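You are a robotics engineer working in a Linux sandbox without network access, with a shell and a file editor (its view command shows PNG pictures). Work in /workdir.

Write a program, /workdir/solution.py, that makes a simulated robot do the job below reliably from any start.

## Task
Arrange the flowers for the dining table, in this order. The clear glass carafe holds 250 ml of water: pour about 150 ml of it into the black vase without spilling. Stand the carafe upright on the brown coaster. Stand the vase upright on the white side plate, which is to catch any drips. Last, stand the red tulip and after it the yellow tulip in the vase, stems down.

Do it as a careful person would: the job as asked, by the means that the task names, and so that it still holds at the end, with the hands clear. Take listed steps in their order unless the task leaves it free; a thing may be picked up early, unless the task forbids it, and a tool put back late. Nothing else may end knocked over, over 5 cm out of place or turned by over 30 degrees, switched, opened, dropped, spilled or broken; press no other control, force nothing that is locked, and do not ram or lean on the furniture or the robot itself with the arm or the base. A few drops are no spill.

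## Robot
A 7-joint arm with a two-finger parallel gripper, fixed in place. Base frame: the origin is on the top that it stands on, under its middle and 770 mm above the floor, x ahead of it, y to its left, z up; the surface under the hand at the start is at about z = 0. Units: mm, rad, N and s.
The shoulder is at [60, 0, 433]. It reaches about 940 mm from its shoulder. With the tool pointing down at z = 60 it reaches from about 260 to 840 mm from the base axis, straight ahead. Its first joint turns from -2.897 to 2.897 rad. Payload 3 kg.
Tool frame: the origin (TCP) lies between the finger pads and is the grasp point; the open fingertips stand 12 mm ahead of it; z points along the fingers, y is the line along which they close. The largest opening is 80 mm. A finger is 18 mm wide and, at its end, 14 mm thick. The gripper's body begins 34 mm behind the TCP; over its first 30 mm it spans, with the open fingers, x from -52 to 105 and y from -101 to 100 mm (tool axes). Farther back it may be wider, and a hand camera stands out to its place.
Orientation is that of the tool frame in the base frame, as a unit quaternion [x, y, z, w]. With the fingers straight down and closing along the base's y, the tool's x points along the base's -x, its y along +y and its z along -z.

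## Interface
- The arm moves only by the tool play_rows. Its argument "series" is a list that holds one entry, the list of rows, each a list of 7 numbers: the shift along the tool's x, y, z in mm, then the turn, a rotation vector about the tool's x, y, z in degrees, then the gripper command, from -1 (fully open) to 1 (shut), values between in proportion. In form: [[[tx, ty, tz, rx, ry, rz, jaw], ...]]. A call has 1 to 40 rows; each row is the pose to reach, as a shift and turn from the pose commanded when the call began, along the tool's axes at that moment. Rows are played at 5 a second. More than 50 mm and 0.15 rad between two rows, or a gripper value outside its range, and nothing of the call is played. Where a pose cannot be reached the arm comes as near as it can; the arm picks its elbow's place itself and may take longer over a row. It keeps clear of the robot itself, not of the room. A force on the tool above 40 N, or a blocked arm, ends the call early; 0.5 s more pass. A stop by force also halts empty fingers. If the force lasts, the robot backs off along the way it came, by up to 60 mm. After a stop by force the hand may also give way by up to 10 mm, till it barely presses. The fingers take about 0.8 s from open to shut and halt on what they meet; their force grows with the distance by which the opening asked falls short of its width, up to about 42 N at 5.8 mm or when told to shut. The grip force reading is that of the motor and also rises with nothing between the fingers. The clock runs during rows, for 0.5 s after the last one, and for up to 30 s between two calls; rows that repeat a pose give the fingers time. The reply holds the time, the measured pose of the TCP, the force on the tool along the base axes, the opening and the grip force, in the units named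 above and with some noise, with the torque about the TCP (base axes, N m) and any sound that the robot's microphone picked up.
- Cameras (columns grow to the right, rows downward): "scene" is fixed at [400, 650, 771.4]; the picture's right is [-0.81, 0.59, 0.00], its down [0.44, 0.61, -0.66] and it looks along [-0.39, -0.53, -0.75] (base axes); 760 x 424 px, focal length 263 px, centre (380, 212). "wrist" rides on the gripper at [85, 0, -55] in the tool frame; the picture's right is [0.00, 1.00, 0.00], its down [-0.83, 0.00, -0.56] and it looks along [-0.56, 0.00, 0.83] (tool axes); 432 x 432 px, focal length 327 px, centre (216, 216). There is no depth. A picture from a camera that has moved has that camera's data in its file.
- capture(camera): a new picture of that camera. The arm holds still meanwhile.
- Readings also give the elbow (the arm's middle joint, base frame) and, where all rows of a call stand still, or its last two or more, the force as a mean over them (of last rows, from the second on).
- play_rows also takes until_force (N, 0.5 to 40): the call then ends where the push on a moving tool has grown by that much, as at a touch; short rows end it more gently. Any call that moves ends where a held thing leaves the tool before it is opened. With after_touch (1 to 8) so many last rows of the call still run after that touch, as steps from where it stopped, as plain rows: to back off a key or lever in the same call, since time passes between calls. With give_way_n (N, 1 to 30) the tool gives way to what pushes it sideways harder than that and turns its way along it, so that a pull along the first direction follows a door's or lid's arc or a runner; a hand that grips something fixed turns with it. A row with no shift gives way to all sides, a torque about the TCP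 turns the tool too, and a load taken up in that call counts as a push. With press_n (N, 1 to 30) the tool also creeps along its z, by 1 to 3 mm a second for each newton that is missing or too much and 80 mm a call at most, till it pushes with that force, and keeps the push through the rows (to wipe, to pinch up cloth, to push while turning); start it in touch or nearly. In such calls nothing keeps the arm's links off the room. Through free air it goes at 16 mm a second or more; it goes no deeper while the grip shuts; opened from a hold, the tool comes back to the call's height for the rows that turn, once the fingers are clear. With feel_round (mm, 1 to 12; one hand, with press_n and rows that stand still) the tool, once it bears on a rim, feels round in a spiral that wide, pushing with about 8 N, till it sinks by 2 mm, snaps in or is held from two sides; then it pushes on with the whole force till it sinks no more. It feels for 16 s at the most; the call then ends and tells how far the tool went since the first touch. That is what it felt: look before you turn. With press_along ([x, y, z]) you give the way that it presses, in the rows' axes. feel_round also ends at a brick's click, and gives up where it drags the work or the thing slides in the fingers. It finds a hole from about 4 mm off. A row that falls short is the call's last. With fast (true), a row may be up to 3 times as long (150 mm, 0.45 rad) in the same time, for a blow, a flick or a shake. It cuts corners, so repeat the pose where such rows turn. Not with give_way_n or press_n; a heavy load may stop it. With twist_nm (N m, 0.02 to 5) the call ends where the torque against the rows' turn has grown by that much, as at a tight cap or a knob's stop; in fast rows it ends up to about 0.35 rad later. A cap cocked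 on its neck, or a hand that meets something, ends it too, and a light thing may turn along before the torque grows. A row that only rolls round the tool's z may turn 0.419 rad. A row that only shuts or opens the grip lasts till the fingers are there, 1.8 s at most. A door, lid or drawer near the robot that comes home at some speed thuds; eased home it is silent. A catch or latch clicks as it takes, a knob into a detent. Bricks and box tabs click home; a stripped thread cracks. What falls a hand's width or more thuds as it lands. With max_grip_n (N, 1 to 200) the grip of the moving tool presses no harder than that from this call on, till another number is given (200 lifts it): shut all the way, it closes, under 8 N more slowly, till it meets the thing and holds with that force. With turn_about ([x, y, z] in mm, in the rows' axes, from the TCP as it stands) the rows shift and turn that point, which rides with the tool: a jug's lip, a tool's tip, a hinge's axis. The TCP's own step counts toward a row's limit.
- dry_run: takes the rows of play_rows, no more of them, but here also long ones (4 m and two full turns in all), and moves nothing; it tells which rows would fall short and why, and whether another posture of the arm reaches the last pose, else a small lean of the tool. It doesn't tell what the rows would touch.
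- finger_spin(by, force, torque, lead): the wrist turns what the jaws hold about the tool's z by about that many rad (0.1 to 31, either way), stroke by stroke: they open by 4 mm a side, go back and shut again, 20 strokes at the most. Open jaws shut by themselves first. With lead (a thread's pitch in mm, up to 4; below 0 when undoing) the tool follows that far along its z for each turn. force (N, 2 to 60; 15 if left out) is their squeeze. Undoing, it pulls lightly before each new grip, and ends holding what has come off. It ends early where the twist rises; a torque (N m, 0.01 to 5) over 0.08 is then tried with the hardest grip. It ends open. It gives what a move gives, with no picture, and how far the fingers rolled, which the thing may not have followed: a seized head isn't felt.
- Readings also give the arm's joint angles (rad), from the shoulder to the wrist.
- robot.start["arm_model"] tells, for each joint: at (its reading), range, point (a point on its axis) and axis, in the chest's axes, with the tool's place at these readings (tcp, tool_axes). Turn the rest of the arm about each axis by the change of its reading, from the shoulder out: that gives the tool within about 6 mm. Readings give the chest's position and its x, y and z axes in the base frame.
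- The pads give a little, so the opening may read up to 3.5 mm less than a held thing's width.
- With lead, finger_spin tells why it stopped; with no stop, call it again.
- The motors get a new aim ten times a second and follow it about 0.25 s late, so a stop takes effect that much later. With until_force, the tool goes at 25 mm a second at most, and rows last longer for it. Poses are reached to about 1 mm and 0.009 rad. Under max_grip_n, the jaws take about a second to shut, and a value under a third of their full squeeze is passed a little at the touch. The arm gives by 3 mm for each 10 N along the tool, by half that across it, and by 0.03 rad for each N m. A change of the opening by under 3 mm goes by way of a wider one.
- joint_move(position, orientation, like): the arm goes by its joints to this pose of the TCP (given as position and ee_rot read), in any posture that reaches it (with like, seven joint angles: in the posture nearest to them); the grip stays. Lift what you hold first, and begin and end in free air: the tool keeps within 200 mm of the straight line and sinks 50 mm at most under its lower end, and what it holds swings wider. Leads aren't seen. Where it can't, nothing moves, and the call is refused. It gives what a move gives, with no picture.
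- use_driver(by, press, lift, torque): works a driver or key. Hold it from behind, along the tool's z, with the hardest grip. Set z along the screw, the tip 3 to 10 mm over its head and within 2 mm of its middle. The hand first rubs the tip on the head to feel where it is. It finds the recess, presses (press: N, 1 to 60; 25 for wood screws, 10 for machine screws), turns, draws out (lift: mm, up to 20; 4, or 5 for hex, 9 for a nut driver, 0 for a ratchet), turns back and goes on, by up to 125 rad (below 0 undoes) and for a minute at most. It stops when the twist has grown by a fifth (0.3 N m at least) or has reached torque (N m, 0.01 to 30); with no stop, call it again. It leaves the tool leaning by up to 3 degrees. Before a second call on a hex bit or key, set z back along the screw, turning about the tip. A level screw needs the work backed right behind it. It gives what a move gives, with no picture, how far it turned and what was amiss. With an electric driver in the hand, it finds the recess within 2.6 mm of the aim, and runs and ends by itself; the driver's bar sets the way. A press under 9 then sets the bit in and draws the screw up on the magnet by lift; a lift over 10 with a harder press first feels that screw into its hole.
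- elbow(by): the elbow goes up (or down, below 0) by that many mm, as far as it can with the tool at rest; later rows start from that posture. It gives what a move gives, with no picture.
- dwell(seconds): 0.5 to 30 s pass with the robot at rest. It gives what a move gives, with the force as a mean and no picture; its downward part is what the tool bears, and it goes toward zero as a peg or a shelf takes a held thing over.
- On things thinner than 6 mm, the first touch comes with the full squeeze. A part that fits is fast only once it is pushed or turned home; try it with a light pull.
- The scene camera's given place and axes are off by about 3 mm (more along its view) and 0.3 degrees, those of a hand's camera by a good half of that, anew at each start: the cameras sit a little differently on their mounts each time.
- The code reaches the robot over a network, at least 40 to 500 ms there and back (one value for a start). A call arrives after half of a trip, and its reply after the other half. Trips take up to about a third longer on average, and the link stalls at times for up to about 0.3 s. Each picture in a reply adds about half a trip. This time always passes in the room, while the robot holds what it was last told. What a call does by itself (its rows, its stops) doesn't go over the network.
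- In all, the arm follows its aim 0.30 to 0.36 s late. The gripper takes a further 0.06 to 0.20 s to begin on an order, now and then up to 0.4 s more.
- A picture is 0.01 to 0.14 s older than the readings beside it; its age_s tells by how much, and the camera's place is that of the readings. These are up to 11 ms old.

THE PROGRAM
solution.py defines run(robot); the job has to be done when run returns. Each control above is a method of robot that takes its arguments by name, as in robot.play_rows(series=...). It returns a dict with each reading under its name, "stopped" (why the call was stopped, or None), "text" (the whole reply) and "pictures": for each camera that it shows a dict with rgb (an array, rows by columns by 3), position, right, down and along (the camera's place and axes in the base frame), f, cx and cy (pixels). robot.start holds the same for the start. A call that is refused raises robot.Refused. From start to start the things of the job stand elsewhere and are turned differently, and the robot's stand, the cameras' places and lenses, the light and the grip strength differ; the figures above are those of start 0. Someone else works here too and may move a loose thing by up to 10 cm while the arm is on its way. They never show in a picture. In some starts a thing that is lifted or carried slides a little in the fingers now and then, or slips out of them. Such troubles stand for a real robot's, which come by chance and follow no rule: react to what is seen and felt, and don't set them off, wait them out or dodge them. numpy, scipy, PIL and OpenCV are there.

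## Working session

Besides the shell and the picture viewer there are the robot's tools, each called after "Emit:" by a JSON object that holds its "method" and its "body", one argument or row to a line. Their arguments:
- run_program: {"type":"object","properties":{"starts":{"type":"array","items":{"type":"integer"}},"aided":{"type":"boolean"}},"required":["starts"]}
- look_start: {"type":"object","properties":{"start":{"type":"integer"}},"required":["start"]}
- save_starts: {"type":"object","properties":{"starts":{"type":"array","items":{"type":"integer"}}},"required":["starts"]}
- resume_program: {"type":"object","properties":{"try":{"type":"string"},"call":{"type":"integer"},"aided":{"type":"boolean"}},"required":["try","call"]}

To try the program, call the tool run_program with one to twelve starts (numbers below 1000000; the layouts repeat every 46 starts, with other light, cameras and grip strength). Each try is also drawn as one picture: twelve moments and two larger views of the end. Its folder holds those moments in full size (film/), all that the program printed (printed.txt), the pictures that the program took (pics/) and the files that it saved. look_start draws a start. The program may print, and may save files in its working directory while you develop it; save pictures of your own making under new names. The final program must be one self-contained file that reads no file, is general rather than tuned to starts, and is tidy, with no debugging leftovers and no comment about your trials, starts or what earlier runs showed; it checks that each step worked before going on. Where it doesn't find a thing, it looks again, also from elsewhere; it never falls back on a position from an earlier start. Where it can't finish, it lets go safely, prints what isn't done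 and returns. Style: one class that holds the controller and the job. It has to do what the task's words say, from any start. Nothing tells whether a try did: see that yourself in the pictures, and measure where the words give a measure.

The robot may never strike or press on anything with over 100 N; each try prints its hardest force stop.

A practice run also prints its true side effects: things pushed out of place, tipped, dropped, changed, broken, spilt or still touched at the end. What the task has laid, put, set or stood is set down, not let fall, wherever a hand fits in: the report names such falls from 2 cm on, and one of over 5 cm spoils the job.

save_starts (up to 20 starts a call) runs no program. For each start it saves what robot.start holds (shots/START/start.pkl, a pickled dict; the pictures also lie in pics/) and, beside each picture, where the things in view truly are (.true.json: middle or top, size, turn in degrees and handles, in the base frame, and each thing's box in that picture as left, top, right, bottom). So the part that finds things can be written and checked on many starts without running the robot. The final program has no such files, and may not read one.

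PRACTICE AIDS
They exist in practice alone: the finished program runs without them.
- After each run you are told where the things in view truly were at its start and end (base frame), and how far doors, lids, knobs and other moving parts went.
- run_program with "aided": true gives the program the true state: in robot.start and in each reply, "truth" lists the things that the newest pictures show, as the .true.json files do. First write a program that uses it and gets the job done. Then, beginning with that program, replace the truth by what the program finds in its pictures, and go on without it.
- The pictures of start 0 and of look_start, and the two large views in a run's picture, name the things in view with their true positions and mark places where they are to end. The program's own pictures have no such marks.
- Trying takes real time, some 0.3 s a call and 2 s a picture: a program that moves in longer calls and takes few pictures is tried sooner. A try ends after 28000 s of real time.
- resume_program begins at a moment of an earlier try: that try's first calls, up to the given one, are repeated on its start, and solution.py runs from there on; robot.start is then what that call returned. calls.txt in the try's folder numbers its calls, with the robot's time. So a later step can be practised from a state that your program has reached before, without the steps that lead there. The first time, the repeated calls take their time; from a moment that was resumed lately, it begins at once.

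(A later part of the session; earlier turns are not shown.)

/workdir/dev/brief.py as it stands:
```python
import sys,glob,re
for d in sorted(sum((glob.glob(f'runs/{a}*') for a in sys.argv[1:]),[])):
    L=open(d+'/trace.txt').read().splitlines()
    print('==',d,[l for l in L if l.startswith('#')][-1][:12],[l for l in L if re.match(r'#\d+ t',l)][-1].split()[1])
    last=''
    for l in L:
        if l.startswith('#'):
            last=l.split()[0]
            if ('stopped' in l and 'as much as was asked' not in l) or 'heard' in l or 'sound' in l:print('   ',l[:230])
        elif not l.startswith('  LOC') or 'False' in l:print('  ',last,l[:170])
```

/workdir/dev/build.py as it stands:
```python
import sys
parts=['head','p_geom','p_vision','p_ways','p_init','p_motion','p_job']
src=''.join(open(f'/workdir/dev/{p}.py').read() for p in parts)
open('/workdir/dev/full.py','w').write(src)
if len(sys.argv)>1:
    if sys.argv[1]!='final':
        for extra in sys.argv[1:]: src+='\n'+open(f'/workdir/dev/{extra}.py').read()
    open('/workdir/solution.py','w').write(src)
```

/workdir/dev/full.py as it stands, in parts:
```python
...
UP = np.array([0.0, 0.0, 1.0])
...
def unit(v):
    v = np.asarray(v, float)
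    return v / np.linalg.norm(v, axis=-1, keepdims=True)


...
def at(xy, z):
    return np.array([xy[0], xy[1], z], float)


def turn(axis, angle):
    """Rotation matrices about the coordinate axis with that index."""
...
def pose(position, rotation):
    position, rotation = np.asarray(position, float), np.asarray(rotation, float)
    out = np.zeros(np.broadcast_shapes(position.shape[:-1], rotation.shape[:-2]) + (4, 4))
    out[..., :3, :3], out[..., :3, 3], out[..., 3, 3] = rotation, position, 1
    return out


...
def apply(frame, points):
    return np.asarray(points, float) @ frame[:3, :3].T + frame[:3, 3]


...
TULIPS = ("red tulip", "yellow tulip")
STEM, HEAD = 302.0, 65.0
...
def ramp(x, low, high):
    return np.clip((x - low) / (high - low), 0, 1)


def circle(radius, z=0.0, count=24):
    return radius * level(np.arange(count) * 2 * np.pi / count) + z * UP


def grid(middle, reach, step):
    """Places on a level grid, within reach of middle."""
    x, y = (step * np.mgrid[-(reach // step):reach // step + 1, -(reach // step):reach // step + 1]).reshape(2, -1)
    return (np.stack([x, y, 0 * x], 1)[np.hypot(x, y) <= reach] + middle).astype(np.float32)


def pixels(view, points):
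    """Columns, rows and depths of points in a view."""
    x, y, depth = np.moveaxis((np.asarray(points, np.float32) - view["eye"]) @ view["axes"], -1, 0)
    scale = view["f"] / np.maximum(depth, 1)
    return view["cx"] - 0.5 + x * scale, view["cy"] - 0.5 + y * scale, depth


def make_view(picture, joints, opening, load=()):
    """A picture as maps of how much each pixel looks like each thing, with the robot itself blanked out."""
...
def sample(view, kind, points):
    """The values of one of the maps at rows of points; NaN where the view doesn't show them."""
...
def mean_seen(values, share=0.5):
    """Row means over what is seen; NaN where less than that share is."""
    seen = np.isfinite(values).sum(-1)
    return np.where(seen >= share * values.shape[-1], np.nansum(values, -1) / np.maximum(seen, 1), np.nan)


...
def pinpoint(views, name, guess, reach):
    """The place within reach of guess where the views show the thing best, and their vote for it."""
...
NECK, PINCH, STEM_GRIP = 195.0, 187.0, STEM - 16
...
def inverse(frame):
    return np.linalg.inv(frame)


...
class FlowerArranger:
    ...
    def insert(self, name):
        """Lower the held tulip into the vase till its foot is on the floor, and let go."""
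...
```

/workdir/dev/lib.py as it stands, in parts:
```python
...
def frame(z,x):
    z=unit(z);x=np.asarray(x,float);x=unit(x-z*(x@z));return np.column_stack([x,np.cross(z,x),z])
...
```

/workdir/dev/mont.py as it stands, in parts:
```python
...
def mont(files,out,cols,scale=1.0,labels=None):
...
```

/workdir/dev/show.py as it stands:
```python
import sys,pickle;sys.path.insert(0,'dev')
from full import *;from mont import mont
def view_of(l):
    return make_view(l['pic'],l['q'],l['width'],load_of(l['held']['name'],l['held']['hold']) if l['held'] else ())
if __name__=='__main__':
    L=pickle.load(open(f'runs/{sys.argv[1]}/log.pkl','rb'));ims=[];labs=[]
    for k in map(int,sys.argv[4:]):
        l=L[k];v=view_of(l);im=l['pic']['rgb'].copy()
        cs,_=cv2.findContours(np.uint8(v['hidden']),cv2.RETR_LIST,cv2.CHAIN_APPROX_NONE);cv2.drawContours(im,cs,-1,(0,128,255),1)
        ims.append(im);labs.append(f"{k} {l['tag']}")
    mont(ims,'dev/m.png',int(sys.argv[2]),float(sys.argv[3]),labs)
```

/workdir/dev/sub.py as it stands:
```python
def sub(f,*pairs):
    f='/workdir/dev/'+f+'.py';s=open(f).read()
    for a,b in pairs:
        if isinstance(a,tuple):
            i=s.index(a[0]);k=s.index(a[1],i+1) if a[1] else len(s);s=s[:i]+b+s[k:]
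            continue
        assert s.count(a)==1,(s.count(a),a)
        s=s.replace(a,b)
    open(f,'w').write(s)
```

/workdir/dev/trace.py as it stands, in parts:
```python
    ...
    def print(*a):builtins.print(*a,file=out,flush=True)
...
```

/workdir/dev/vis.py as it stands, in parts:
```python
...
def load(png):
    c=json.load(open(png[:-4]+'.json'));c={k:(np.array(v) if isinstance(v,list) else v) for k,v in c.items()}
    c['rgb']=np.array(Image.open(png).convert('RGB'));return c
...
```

```bash
cd /workdir; python3 dev/brief.py 013 | grep -v "can't reach the yellow" | cut -c1-150; grep -n -B3 -A3 "has been moved" runs/013_start10/trace.txt | cut -c1-170; grep LOC runs/013*/trace.txt | awk '{n=$3; v=$NF; if(v=="False")v=$(NF-1); sub("v","",v); a[n]=a[n]" "v} END{for(k in a)print k":"a[k]}' | python3 -c "
import sys,numpy as np
for l in sys.stdin:
    k,v=l.split(':');v=np.sort([float(x) for x in v.split()]);print(k,len(v),v[:12])"
```

```text
== runs/013_start10 #197 PIC43 s t395
   #50 the coaster has been moved
   #72 poured 149 ml
   #103 the carafe has been moved
   #197 all done
== runs/013_start2 #190 PIC41 s t443
   #67 poured 153 ml
   #190 all done
== runs/013_start4 #237 PIC51 s t482
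   #74 poured 145 ml
   #237 all done
== runs/013_start5 #269 PIC57 w t566
   #73 poured 150 ml
   #269 not done: stand the yellow tulip in the vase
== runs/013_start7 #251 PIC57 w t469
   #70 poured 171 ml
   #251 not done: stand the yellow tulip in the vase
== runs/013_start8 #204 PIC41 s t467
   #76 poured 153 ml
   #204 all done
59-#49 t94 water_vase/pour/weigh p[544.   45.3 288.5] F[-0.  -0.  -7.5] M[ 2. 84. -3.] w55.2  
60-#50 PIC15 scene water_vase/pour/watch
61-  LOC coaster [600.3 273.7   0. ] 0 v0.74 
62:the coaster has been moved
63-#51 t96 pour/tip_to/play p[511.9  44.5 287.2] F[-0.2  0.4 -6.9] M[ 3. 85. -1.] w55.2   carafe(583,42,283 t86)
64-#52 t98 pour/tip_to/play p[508.8  44.2 288.6] F[ 0.1 -0.3 -8.4] M[ 0. 77.  1.] w55.2   carafe(580,42,287 t89)
65-#53 t102 water_vase/pour/weigh p[508.5  44.2 288.5] F[ 0.1  0.1 -7.4] M[ 0. 77. -2.] w55.2  
--
119-#102 t239 move_to_mat/pick_up/set_opening p[489.5  32.8 275.8] F[-0.   0.2  0.1] M[-2.  0.  0.] w40.3  
120-#103 PIC21 scene move_to_mat/pick_up/watch
121-  LOC carafe [602.7 251.5   6. ] 0 v0.36 
122:the carafe has been moved
123-#104 PIC22 wrist attempt/move_to_mat/pick_up
124-  LOC vase [438.7  34.7   0. ] 0 v0.74 
125-#105 t242 pick_up/go_to_best/travel p[488.9  34.6 275.9] F[-1.  -0.5  0.2] M[-1.  0.  1.] w40.3  
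coaster 23 [0.   0.   0.   0.   0.   0.   0.   0.   0.04 0.74 0.84 0.88]
red 27 [-0.2  -0.09 -0.03  0.    0.    0.    0.    0.38  0.41  0.65  0.66  0.73]
yellow 47 [-0.2  -0.2  -0.2  -0.1  -0.1  -0.02  0.    0.38  0.41  0.53  0.58  0.63]
plate 30 [0. 0. 0. 0. 0. 0. 0. 0. 0. 0. 0. 0.]
vase 55 [0. 0. 0. 0. 0. 0. 0. 0. 0. 0. 0. 0.]
carafe 30 [0.   0.   0.   0.   0.09 0.36 0.43 0.65 0.65 0.65 0.65 0.68]
```

```bash
cd /workdir && grep -E "pour/" runs/013_start7/trace.txt | sed -n '9,40p' | cut -c1-130 | sed 's/water_vase\///; s/p\[[^]]*\]//'; for s in 5 7; do grep -E "stand_on" runs/013_start$s/trace.txt | sed -n '8,24p' | grep -v balance/weigh | sed 's/stopped in row.*lies on the r[a-z]*/TOUCH/; s/stand_on\///' | cut -c1-140;echo; done
```

```text
#45 t62 pour/balance/weigh  F[-0.3  0.2 -7.6] M[ 1.  1. -2.] w54.5  
#46 t67 pour/tip_to/play  F[ 0.1  0.  -7.5] M[-60.  58.   0.] w54.3   carafe(613,297,271 t76)
#47 t88 pour/weigh  F[-0.  -0.  -7.6] M[-61.  57.   3.] w54.3  
#48 PIC15 scene pour/watch
#49 t90 pour/tip_to/play  F[-0.2  0.  -7.6] M[-61.  62.  -1.] w54.3   carafe(589,274,283 t86)
#50 t92 pour/tip_to/play  F[-0.8 -0.7 -7.5] M[-58.  58.   5.] w54.4   carafe(588,272,285 t88)
#51 t96 pour/weigh  F[ 0.  -0.  -7.5] M[-62.  57.   1.] w54.4  
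#52 t99 pour/weigh_out/weigh  F[ 0.   0.  -7.6] M[-58.  61.  -2.] w54.4  
#53 t101 pour/tip_to/play  F[-1.2  0.  -7.9] M[-59.  58.   0.] w54.4   carafe(587,272,288 t90)
#54 t105 pour/weigh  F[ 0.1  0.1 -7.4] M[-51.  53.  -2.] w54.4  
#55 t108 pour/weigh_out/weigh  F[-0.1  0.  -7.1] M[-53.  52.   0.] w54.4  
#56 t110 pour/tip_to/play  F[ 0.   0.9 -6.6] M[-53.  48.   1.] w54.4   carafe(586,270,291 t92)
#57 t114 pour/weigh  F[-0.  -0.  -6.6] M[-48.  52.   3.] w54.4  
#58 t118 pour/weigh_out/weigh  F[ 0.   0.1 -6.7] M[-52.  53.   1.] w54.4  
#59 t119 pour/tip_to/play  F[ 0.2  0.2 -5.8] M[-51.  48.  -2.] w54.4   carafe(585,270,293 t93)
#60 t123 pour/weigh  F[-0.1  0.  -6.5] M[-42.  52.   3.] w54.4  
#61 t131 pour/weigh_out/weigh  F[-0.  -0.  -6.3] M[-49.  50.  -1.] w54.4  
#62 t133 pour/tip_to/play  F[-0.8 -0.4 -6.5] M[-46.  47.   1.] w54.4   carafe(585,269,294 t94)
#63 t136 pour/weigh  F[ 0.  -0.1 -6.1] M[-44.  46.   0.] w54.4  
#64 t145 pour/weigh_out/weigh  F[ 0.   0.1 -6.2] M[-45.  48.   4.] w54.3  
#65 t146 pour/tip_to/play  F[-0.8 -0.8 -5.3] M[-45.  47.   0.] w54.3   carafe(584,269,293 t95)
#66 t150 pour/weigh  F[-0.  -0.  -6.1] M[-47.  44.   5.] w54.3  
#67 t158 pour/weigh_out/weigh  F[-0. -0. -6.] M[-46.  42.   1.] w54.3   carafe(585,269,293 t95)
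#69 t181 pour/weigh_out/weigh  F[ 0.  -0.1 -5.9] M[-42.  47.  -2.] w54.3   carafe(612,297,272 t77)
#85 t229 settle/play p[102.3 566.2 230.6] F[ 0.6 -0.2 -6. ] M[-4.  1.  3.] w54.3   carafe(103,572,159 t2)
#86 t231 settle/play p[100.9 566.1 230.9] F[ 0.  -0.2 -6.1] M[-5. -1.  2.] w54.3   carafe(102,571,159 t2)
#87 t232 lower/play p[100.2 566.3 211.6] F[ 0.3  0.8 -5.5] M[-6.  2.  1.] w54.3   carafe(101,571,140 t2)
#88 t234 lower/play p[100.  566.8 204.1] F[ 0.2  0.3 -3.3] M[ 1. -5.  0.] w54.3 TOUCH  carafe(101,572,132 t1)
#89 t236 hand_over_weight/weigh p[100.  566.9 204.1] F[-0.2 -0.3 -4.5] M[-1. -4.  0.] w54.3  
#90 t238 hand_over_weight/play p[100.5 566.4 204. ] F[-0.9  0.2 -2.1] M[ 4. -6.  2.] w54.3   carafe(101,572,132 t2)
#91 t239 hand_over_weight/weigh p[100.3 566.4 203.8] F[-0.4 -0.1 -0.9] M[  7. -10.   3.] w54.3   carafe(101,572,132 t1) coaster(103,565,3 t0
#92 t242 release/set_opening p[ 99.9 565.8 203.7] F[-0.9  0.2 -1. ] M[-4. -4.  2.] w59.5   carafe(98,571,131 t1)
#93 t243 release/set_opening p[ 99.8 565.8 203.5] F[-0.6  0.3 -0.4] M[-2. -2.  2.] w64.6   carafe(97,572,131 t0)
#98 PIC18 wrist find/look_at
#118 PIC23 scene carry/watch
#119 t291 carry/play p[ 38.8 338.5 225.3] F[-0.3  0.2 -8.8] M[29.  3. -1.] w8.0   vase(40,306,130 t5)
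#120 PIC24 scene carry/watch side plate(40,299,10 t0)

#81 t203 settle/play p[131.4 304.5 230.8] F[ 0.1 -0.5 -5.9] M[-1. -2.  1.] w54.3   carafe(131,304,159 t1)
#82 t204 lower/play p[131.3 305.4 210.1] F[ 1.   0.3 -6.1] M[-2. -1.  0.] w54.3   carafe(130,305,138 t1)
#83 t206 lower/play p[131.3 305.4 203.6] F[-1.2 -0.4 -4.8] M[ 1.  1. -1.] w54.3 TOUCH  carafe(130,305,132 t1)
#84 t208 hand_over_weight/weigh p[131.2 305.4 203.6] F[ 0.1  0.  -5.3] M[-2. -8.  3.] w54.3  
#85 t209 hand_over_weight/play p[131.  305.6 203.3] F[-0.4  0.1  2.4] M[ -6. -10.  -4.] w54.3   carafe(130,305,131 t1)
#86 t210 hand_over_weight/weigh p[131.1 305.5 203.2] F[-0.7  0.4  2.7] M[ -4. -15.  -2.] w54.3  
#87 t213 release/set_opening p[130.8 305.6 203.6] F[-1.2  0.4  0. ] M[-2.  5.  2.] w59.5   carafe(127,306,131 t1)
#88 t214 release/set_opening p[130.8 305.6 203.5] F[-0.8  0.4 -0.2] M[ 2. -1. -1.] w64.7   carafe(126,306,131 t0)
#92 PIC18 wrist find/look_at
#113 PIC23 scene carry/watch
#114 t257 carry/play p[ 341.  -168.7  222. ] F[ 0.3  0.8 -9.4] M[-27. -24.   0.] w7.9   vase(312,-140,135 t1) potted succulent(74,-341,112 t
#115 PIC24 scene carry/watch side plate(311,-140,10 t0)
```

```bash
cd /workdir && python3 dev/show.py 013_start10 2 1.1 15 21
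```

```text
(no output)
```

View /workdir/dev/m.png

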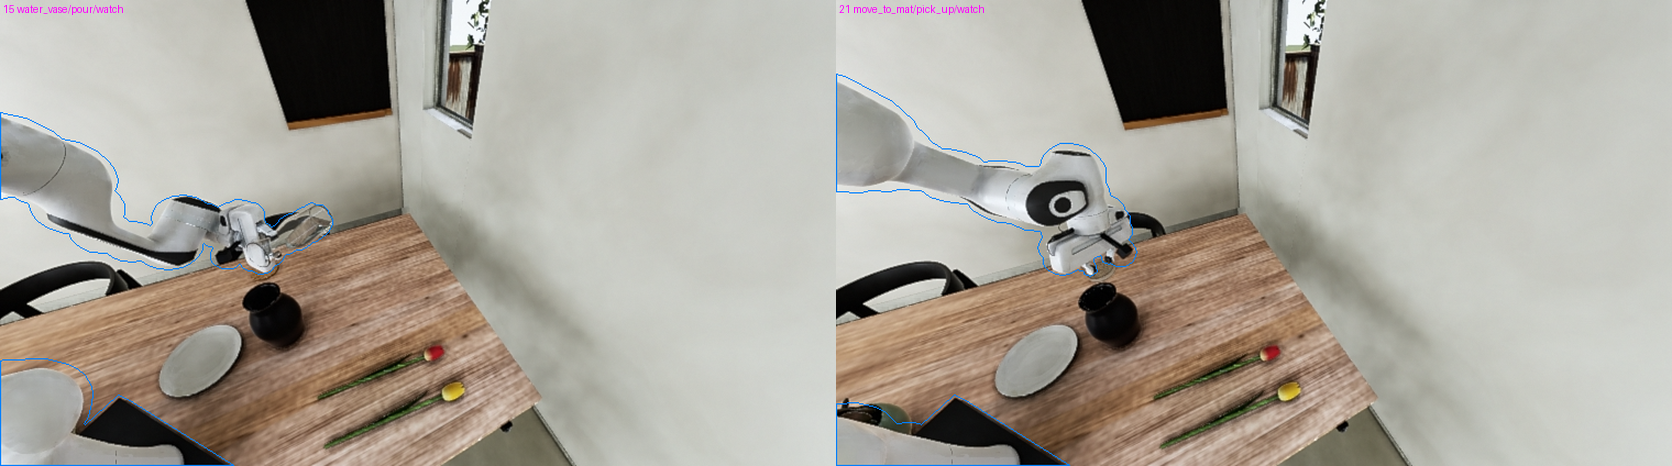

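```bash
cd /workdir && cat > dev/t1.py <<'E'
import sys,pickle,glob;sys.path.insert(0,'dev')
from show import *
np.set_printoptions(precision=0,suppress=True,linewidth=200)
for f in sorted(sum((glob.glob(f'runs/{a}*/log.pkl') for a in sys.argv[1:]),[])):
    L=pickle.load(open(f,'rb'));out='';last=None
    for l in L:
        h=l['held']
        if not h or not l['truth']:continue
        n=h['name'];c=[t['centre'] for t in l['truth'] if t['name']==n.split()[-1] and 'centre' in t]
        if not c:continue
        c=apply(inverse(l['tool']@inverse(h['hold'])),c)-[0,0,{'carafe':125,'vase':100}.get(n,184)];c=c[np.linalg.norm(c,axis=1).argmin()]
        if n!=last:out+=f'| {n[:3]}';prev=None
        if prev is None or np.abs(c-prev).max()>1.4:out+=' '+','.join(f'{x:.0f}' for x in c);prev=c
        last=n
    print(f[5:16],out)
E
python3 dev/t1.py 012 013; grep -E "^#1(0[89]|1[0-9]|2[0-9]|3[0-5]) " runs/013_start5/trace.txt | grep -v "balance/weigh" | sed 's/stopped in row.*lies on the r[a-z]*/TOUCH/' | cut -c1-150
```

```text
012_start0/ | car -1,0,1 -0,1,-1| vas -0,-1,1| red 2,5,-2| yel 2,5,-1
012_start2/ 
012_start3/ | car -1,-0,-1 8,-3,-1 7,-1,-1| vas -1,0,-1 -3,1,-2| red 3,6,-1| yel 5,5,-2 6,7,-2
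012_start4/ | car -1,0,-1 1,-2,-2 3,-1,-1| vas -0,1,-0 -2,0,-1
013_start10 | car -0,-1,-1| vas 2,-0,0| red 2,6,-1| yel 4,5,2
013_start2/ | car -3,-0,-1 0,0,-1| vas 1,0,-0| red 2,6,-3| yel 3,6,-2
013_start4/ | car -2,0,-2| vas 1,0,-0 -1,0,-1| red 4,6,-4 2,7,-3| yel 5,6,-4 1,6,-3
013_start5/ | car 5,-0,-1 -0,-2,-3| vas 1,1,1 -7,2,-8| red 3,6,3 8,7,-6| yel 4,6,-7 3,6,-6
013_start7/ | car 1,0,-1 -0,-0,-2| vas 1,0,-0| red 3,6,-2 3,6,-7| yel 4,5,-5 3,6,-3
013_start8/ | car -2,-0,-1 -6,-1,-2| vas 1,0,-0| red 1,7,-3| yel 3,6,-3
#108 t271 pick_up/reach_in/play p[518.4 301.5 188.1] F[ 0.2  0.1 -0.2] M[ 0. -2.  1.] w39.6  
#109 t273 move_to_mat/pick_up/set_opening p[518.1 301.5 187.7] F[-0.7 -0.1  0.2] M[-12. -21.  -1.] w8.0   vase(482,321,101 t1)
#110 t275 move_to_mat/pick_up/play p[517.8 301.6 212.1] F[  0.6   0.5 -10.1] M[-19. -35.   4.] w8.0   vase(482,321,125 t1)
#117 t284 balance/settle/play p[517.6 300.8 212.1] F[ 0.1  0.2 -9.6] M[-18. -34.  -2.] w8.0   vase(482,321,126 t2)
#118 PIC23 scene stand_on/carry/watch
#119 t291 stand_on/carry/play p[ 38.8 338.5 225.3] F[-0.3  0.2 -8.8] M[29.  3. -1.] w8.0   vase(40,306,130 t5)
#120 PIC24 scene stand_on/carry/watch side plate(40,299,10 t0)
#127 t301 balance/settle/play p[ 42.  355.2 221. ] F[ 0.9  0.5 -9.3] M[32. -5.  0.] w8.7   vase(41,323,125 t6)
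#128 t302 balance/settle/play p[ 42.3 353.6 223. ] F[-0.5  0.9 -8.8] M[28.  0. -2.] w8.7   vase(42,320,127 t5)
#129 t304 stand_on/settle/play p[ 38.5 342.8 223.2] F[ 0.1  0.4 -8.5] M[29. -1.  2.] w8.6   vase(38,310,127 t5)
#130 t306 stand_on/lower/play p[ 38.6 341.6 206.7] F[  0.7  -0.6 -10.1] M[29.  1. -2.] w8.5 TOUCH  vase(38,309,110 t5)
#131 t308 stand_on/hand_over_weight/weigh p[ 38.5 341.7 206.8] F[-0.2  0.  -9.6] M[28. -1. -3.] w8.5  
#132 t309 stand_on/hand_over_weight/play p[ 39.5 340.9 204.2] F[-0.1 -0.4 -8.9] M[24.  2. -4.] w8.0   vase(39,305,109 t3)
#133 t311 stand_on/hand_over_weight/weigh p[ 39.4 340.9 204.2] F[-0.1 -0.2 -9. ] M[27. -1. -1.] w8.0  
#134 t312 stand_on/hand_over_weight/play p[ 38.4 341.6 201.7] F[ 0.5  0.6 -6.4] M[22. -3. -1.] w7.8   vase(38,303,107 t1)
#135 t314 stand_on/hand_over_weight/weigh p[ 38.3 341.6 201.7] F[ 0.5  0.6 -6.8] M[20.  1.  1.] w7.8  
```

```bash
cd /workdir && grep -h "PIC.*insert" runs/013_start5/trace.txt runs/013_start7/trace.txt | cut -c1-60;  python3 - <<'E'
import sys,pickle;sys.path.insert(0,'dev')
from show import *
ims=[]
for f in('013_start5','013_start7','013_start2'):
    L=pickle.load(open(f'runs/{f}/log.pkl','rb'))
    ims+=[l['pic']['rgb'] for l in L if l['tag'].endswith('/insert') and l['cam']=='wrist'][-4:]
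mont(ims,'dev/m.png',4,0.75,['']*len(ims))
E
```

```text
#162 PIC29 wrist attempt/put_in_vase/insert
#166 PIC30 wrist attempt/put_in_vase/insert tulip1(42,309,41
#167 PIC31 scene put_in_vase/insert/watch
#147 PIC29 wrist attempt/put_in_vase/insert
#151 PIC30 wrist attempt/put_in_vase/insert
#152 PIC31 scene put_in_vase/insert/watch
```

View /workdir/dev/m.png

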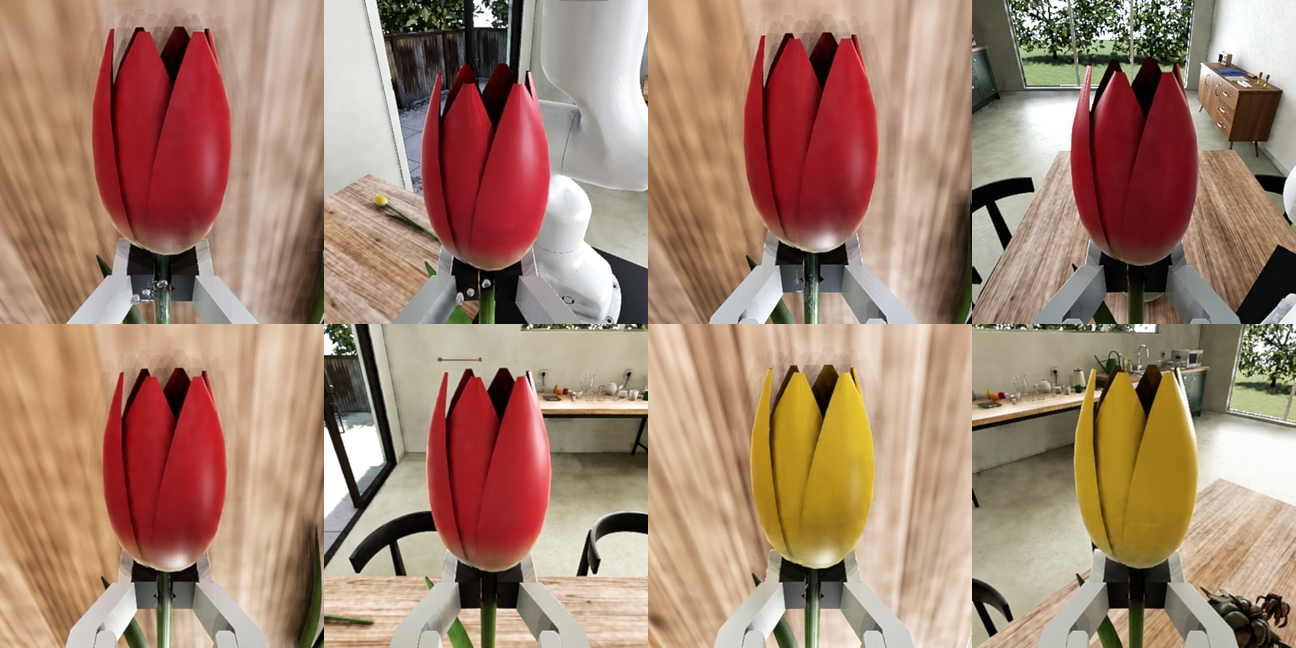

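```bash
cd /workdir && cat > dev/t1.py <<'E'
import sys,pickle,glob,time;sys.path.insert(0,'dev')
from show import *
from scipy import optimize
np.set_printoptions(precision=1,suppress=True,linewidth=200)
def slid(hold,p):
    return hold@inverse(pose([p[0],0,p[1]],turn(1,p[2]/100)))
def run_(lo,hi,prior):
  y,s=np.mgrid[-27:27.1:0.75,lo:hi:1.5];PL=np.stack([0*y,y,STEM+s],-1)
  for f in sorted(sum((glob.glob(f'runs/{a}*/log.pkl') for a in sys.argv[1:]),[])):
    L=pickle.load(open(f,'rb'));L=[l for l in L if l['tag'].endswith('/insert') and l['cam']=='wrist']
    out=''
    for a,b in zip(L[::2],L[1::2]):
        n=a['held']['name'];hold=a['held']['hold'];t0=time.time()
        va,vb=view_of(a),view_of(b)
        def pr(v,l,h):return np.nan_to_num(sample(v,n,(PL@(l['tool']@inverse(h))[:3,:3].T+(l['tool']@inverse(h))[:3,3])))
        ref=ramp(pr(va,a,hold),.3,.7)
        cost=lambda p:np.mean((ramp(pr(vb,b,slid(hold,p)),.3,.7)-ref)**2)+prior*(p[2]**2+p[1]**2)
        r=optimize.minimize(cost,np.zeros(3),method='Nelder-Mead',options=dict(initial_simplex=np.r_[np.zeros((1,3)),-4*np.eye(3)],xatol=.1,fatol=1e-5))
        def tr(l,h):
            c=[t['centre'] for t in l['truth'] if t['name']=='tulip'];c=apply(inverse(l['tool']@inverse(h)),c)-[0,0,184] if c else np.full((1,3),99.);return c[np.linalg.norm(c,axis=1).argmin()]
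        out+=f' | {r.x} c{r.fun:.3f} was{(tr(b,hold)-tr(a,hold))[::2]} now{(tr(b,slid(hold,r.x))-tr(a,hold))[::2]}'
    if out:print(f[5:16],out)
run_(-5,80,0)
print();run_(12,80,1e-5)
E
python3 dev/t1.py 012 013
```

```text
012_start0/  | [-2.  -1.7  0.8] c0.040 was[-0.1 -0.3] now[0.8 1.8] | [-0.2 -2.1  0.1] c0.087 was[0.4 1. ] now[2.4 1.3]
012_start3/  | [-1.9 -0.3  1.2] c0.036 was[0.2 0. ] now[-0.7  1.9] | [ 1.2 -1.7 -1.8] c0.062 was[1.4 0.4] now[ 5.2 -0.2]
013_start10  | [-1.4 -0.8 -0.7] c0.015 was[0.2 0.7] now[1.6 2.2] | [-2.1 -0.8 -2.1] c0.047 was[ 0.  -0.9] now[2.7 1.3]
013_start2/  | [-1.4 -0.3 -3. ] c0.027 was[0.3 0.4] now[3.7 1.9] | [-1.1 -0.9 -0.4] c0.040 was[-0.4  0.8] now[0.9 1.9]
013_start4/  | [-0.2 -2.1 -0.7] c0.035 was[0.2 0.3] now[3.1 0.6] | [-0.8 -2.7 -0.1] c0.067 was[0.4 0.2] now[3.1 1.1]
013_start5/  | [-11.3  -1.2  -0.3] c0.044 was[ 5.2 -8.8] now[6.2 2.6]
013_start7/  | [-6.8 -1.5  0.7] c0.039 was[-0.5 -5.4] now[-0.   1.4]
013_start8/  | [-0.9 -0.5 -1.1] c0.024 was[ 0.3 -0.3] now[2.  0.8] | [-2.3 -0.1 -1.3] c0.040 was[-0.4  0.1] now[0.9 2.5]

012_start0/  | [-1.6 -1.   0.8] c0.032 was[-0.1 -0.3] now[0.  1.4] | [-0.5 -1.4  0.4] c0.083 was[0.4 1. ] now[1.5 1.5]
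012_start3/  | [-1.5 -0.5 -2.3] c0.031 was[0.2 0. ] now[3.  1.7] | [0.3 0.1 2.3] c0.065 was[1.4 0.4] now[-1.1 -0. ]
013_start10  | [-0.9 -0.5  0.1] c0.013 was[0.2 0.7] now[0.5 1.6] | [-2.5  0.5  0.2] c0.044 was[ 0.  -0.9] now[-0.7  1.5]
013_start2/  | [-1.8  0.6 -1.1] c0.024 was[0.3 0.4] now[0.7 2.2] | [-0.1 -0.4 -0.5] c0.023 was[-0.4  0.8] now[0.5 0.9]
013_start4/  | [-0.4 -1.  -0.9] c0.030 was[0.2 0.3] now[2.1 0.8] | [-0.5 -1.5 -0.2] c0.056 was[0.4 0.2] now[2.1 0.8]
013_start5/  | [-9.1  1.1  2.4] c0.041 was[ 5.2 -8.8] now[1.3 0.2]
013_start7/  | [-6.3  0.8  3.9] c0.028 was[-0.5 -5.4] now[-5.6  0.9]
013_start8/  | [-0.7 -1.1 -3.2] c0.028 was[ 0.3 -0.3] now[4.7 0.6] | [-1.3  1.  -0.3] c0.023 was[-0.4  0.1] now[-1.2  1.4]
```

```bash
cd /workdir && cat > dev/t2.py <<'E'
import sys,pickle,glob,time;sys.path.insert(0,'dev')
from show import *
ims=[];labs=[]
for f in sorted(sum((glob.glob(f'runs/{a}*/log.pkl') for a in sys.argv[1:]),[])):
    for l in pickle.load(open(f,'rb')):
        if not l['tag'].endswith('insert/watch'):continue
        v=make_view(l['pic'],l['q'],l['width']);T=l['tool']@inverse(l['held']['hold'])
        u,w,d=pixels(v,apply(T,[[0,0,0],[0,0,120],[25,0,0],[-25,0,0]]));im=l['pic']['rgb'].copy()
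        for k in(2,3):cv2.circle(im,(int(round(u[k])),int(round(w[k]))),0,(255,0,255),-1)
        ims.append(cv2.getRectSubPix(im,(100,130),(float(int(u[1]))+.5,float(int(w[1]))+.5)));labs.append(f[14:16])
mont(ims,'dev/m.png',7,2,labs)
E
python3 dev/t2.py 012 013
```

```text
(no output)
```

View /workdir/dev/m.png

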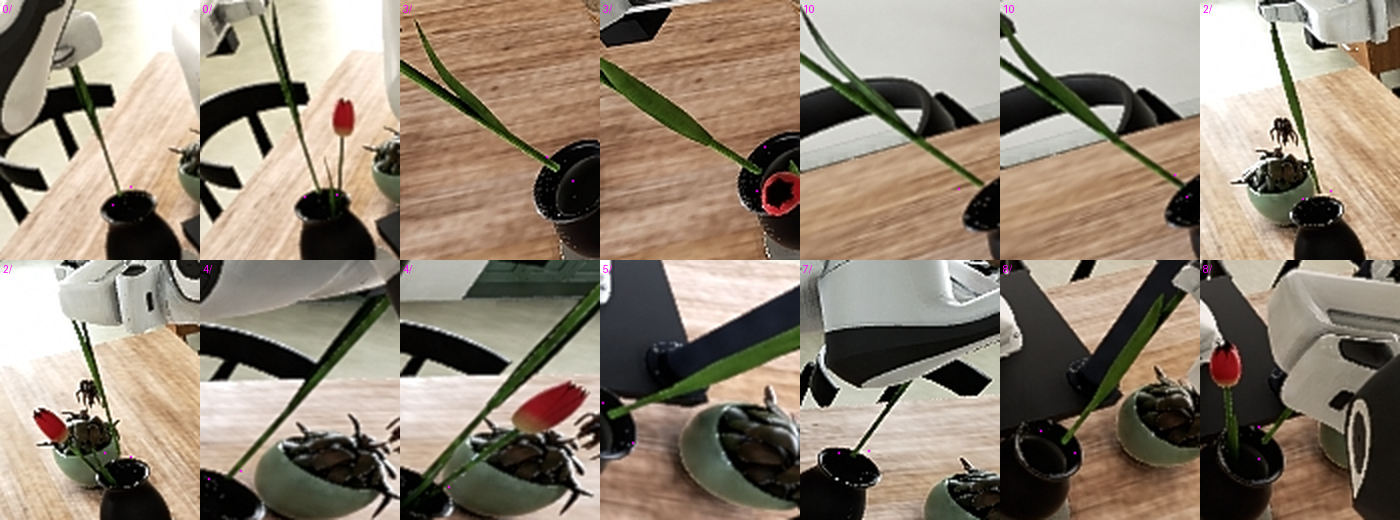

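```bash
cd /workdir && cat > dev/e1.py <<'E'
from sub import sub
sub('p_vision',
('values[view["hidden"] & ~((kind in TULIPS) & (values > 0.5))] = np.nan','values[view["hidden"] & ~((kind in TULIPS) & (values > 0.5))] = np.nan'),
('def find_head(','''def trace_hanging(view, frame, grip):
    """How a tulip that is held at that height of its frame has turned about y and slid; none if the view can't tell."""
    angle, slide = np.mgrid[-0.2:0.201:0.005, -18:7:2.0].reshape(2, -1)
    moves = pose(grip * UP, turn(1, angle)) @ pose((slide[:, None] - grip) * UP, np.eye(3))
    across = unit(np.cross(frame[:3, 2], frame[:3, 3] - view["eye"]))

    def green(along, aside=0.0):
        lines = (frame @ moves)[:, None, :3]
        return np.nan_to_num(mean_seen(sample(view, "stem", lines[..., 3] + along[:, None] * lines[..., 2] + aside * across)))

    bare = np.arange(3, 110, 3)
    score = green(bare) - (green(bare, -9) + green(bare, 9)) / 2 + 0.3 * (green(bare[:5]) - green(-bare[:5]))
    score -= 0.5 * abs(angle) + abs(slide) / 200
    best = score.argmax()
    return moves[best] if score[best] > max(0.4, score[abs(angle) < 0.022].max() + 0.08) else None


def find_head('''))
E
cd dev && python3 e1.py && cd .. && python3 dev/build.py && cat > dev/t2.py <<'E'
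import sys,pickle,glob,time;sys.path.insert(0,'dev')
from show import *
for f in sorted(sum((glob.glob(f'runs/{a}*/log.pkl') for a in sys.argv[1:]),[])):
    for l in pickle.load(open(f,'rb')):
        if not l['tag'].endswith('insert/watch'):continue
        v=make_view(l['pic'],l['q'],l['width']);T=l['tool']@inverse(l['held']['hold']);out=''
        for a in (0,.05,-.05,.1,-.1,.16,-.16):
            W=T@pose(STEM_GRIP*UP,turn(1,a))@pose((6-STEM_GRIP)*UP if a else -STEM_GRIP*UP,np.eye(3))
            m=trace_hanging(v,W,STEM_GRIP);e=(inverse(T)@(W if m is None else W@m))[:3,3]
            out+=f" {e[0]:4.0f},{e[2]:3.0f}{'-' if m is None else ' '}"
        print(f[5:16],out)
E
python3 dev/t2.py 012 013
```

```text
012_start0/     0, -0-  -14,  6-   14,  6-  -28,  7-   28,  7-  -45, 10-   45, 10-
012_start0/     0,  0-  -14,  6-   14,  6-  -28,  7-   28,  7-  -45, 10-   45, 10-
012_start3/    -0,  0-    6,  6    14,  6-    6,  6     7,  6     5,  6     6,  6 
012_start3/    -0,  0-    8,  0    14,  6-    8,  0     8,  2     7, -0     8,  0 
013_start10    -0,  0-    2, -0     3,  2     2, -0     2,  2     2,  2     2, -0 
013_start10     0,  0-  -14,  6-   -3, -8    -4, -8    -4, -8    -4, -8    -4, -8 
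013_start2/     0,  0-   -3, 12    -2, 12    -2, 12    -2, 12    -2, 12    -2, 12 
013_start2/     0, -0-   -1,  2    -0,  2    -1,  2    -1,  2    -0,  2    -1,  2 
013_start4/    13,-10    12,-10    14,  6-   13,-10    13,-10    13,-10    14,-10 
013_start4/    -0,  0-    3,  6     3, -2     2, -2     2, -2     2, -2     5,  6 
013_start5/    10,-12     9,-10    14,  6-   10,-10    10,-10    10,-10    10,-10 
013_start7/     0,  0-    2,-12     3,-12     2,-12     2,-12     2,-12     2,-12 
013_start8/    -0, -0-   -6,  0    -6,  0    -5,  0    -5,  0    -6,  0    -5, -0 
013_start8/   -13,  4   -14,  6-  -11,  0   -11,  0   -12,  4   -11,  0   -12,  4 
```

```bash
cd /workdir && cat > dev/t2.py <<'E'
import sys,pickle,glob,time;sys.path.insert(0,'dev')
from show import *
np.set_printoptions(precision=2,suppress=True,linewidth=200)
ims=[]
for f in sorted(sum((glob.glob(f'runs/{a}*/log.pkl') for a in sys.argv[1:]),[])):
    L=pickle.load(open(f,'rb'));out=''
    S=[l for l in L if l['tag']=='stand_on/find/look_at']
    if len(S)<2:continue
    T=lambda l,n:at([t for t in l['truth'] if t['name']==n and 'centre' in t][0]['centre'],6)
    l0=[l for l in L if l['tag']=='water_vase/find/look_at' and np.linalg.norm(l['tool'][:2,3]-T(L[0],'carafe')[:2])<90]
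    for l in l0[-1:]+S[:1]:
        v=view_of(l);p=T(l,'carafe')
        out+=f" | cork in {np.nanmean(sample(v,'coaster',grid(p,20,4)[None])):.2f} ring "+' '.join(f"{np.nanmax(mean_seen(sample(v,'coaster',(p+circle(r,0,48)).reshape(8,6,3)))):.2f}" for r in(62,72))
    out+=f" off {np.linalg.norm(p-T(l,'coaster')):.0f} vote {pinpoint([v],'coaster',p,130)[1]:.2f}"
    ims.append(l['pic']['rgb'][130:300,131:301])
    l=S[1];v=view_of(l);p=T(l,'vase');out+=f" | plate {np.nanmean(sample(v,'plate',(p+circle(88,9,48))[None])):.2f} vote {pinpoint([v],'plate',p,130)[1]:.2f}"
    print(f[5:16],out)
mont(ims,'dev/m.png',5,1.4,['']*len(ims))
E
python3 dev/t2.py 010 012 013
```

```text
010_start1/  | cork in 0.33 ring 0.61 0.60 | cork in 1.04 ring 1.32 0.65 off 15 vote -0.10 | plate 0.48 vote 0.00Traceback (most recent call last):
  File "/workdir/dev/t2.py", line 14, in <module>
    out+=f" off {np.linalg.norm(p-T(l,'coaster')):.0f} vote {pinpoint([v],'coaster',p,130)[1]:.2f}"
                                  ~^^^^^^^^^^^^^
  File "/workdir/dev/t2.py", line 9, in <lambda>
    T=lambda l,n:at([t for t in l['truth'] if t['name']==n and 'centre' in t][0]['centre'],6)
                    ~~~~~~~~~~~~~~~~~~~~~~~~~~~~~~~~~~~~~~~~~~~~~~~~~~~~~~~~~^^^
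IndexError: list index out of range
```

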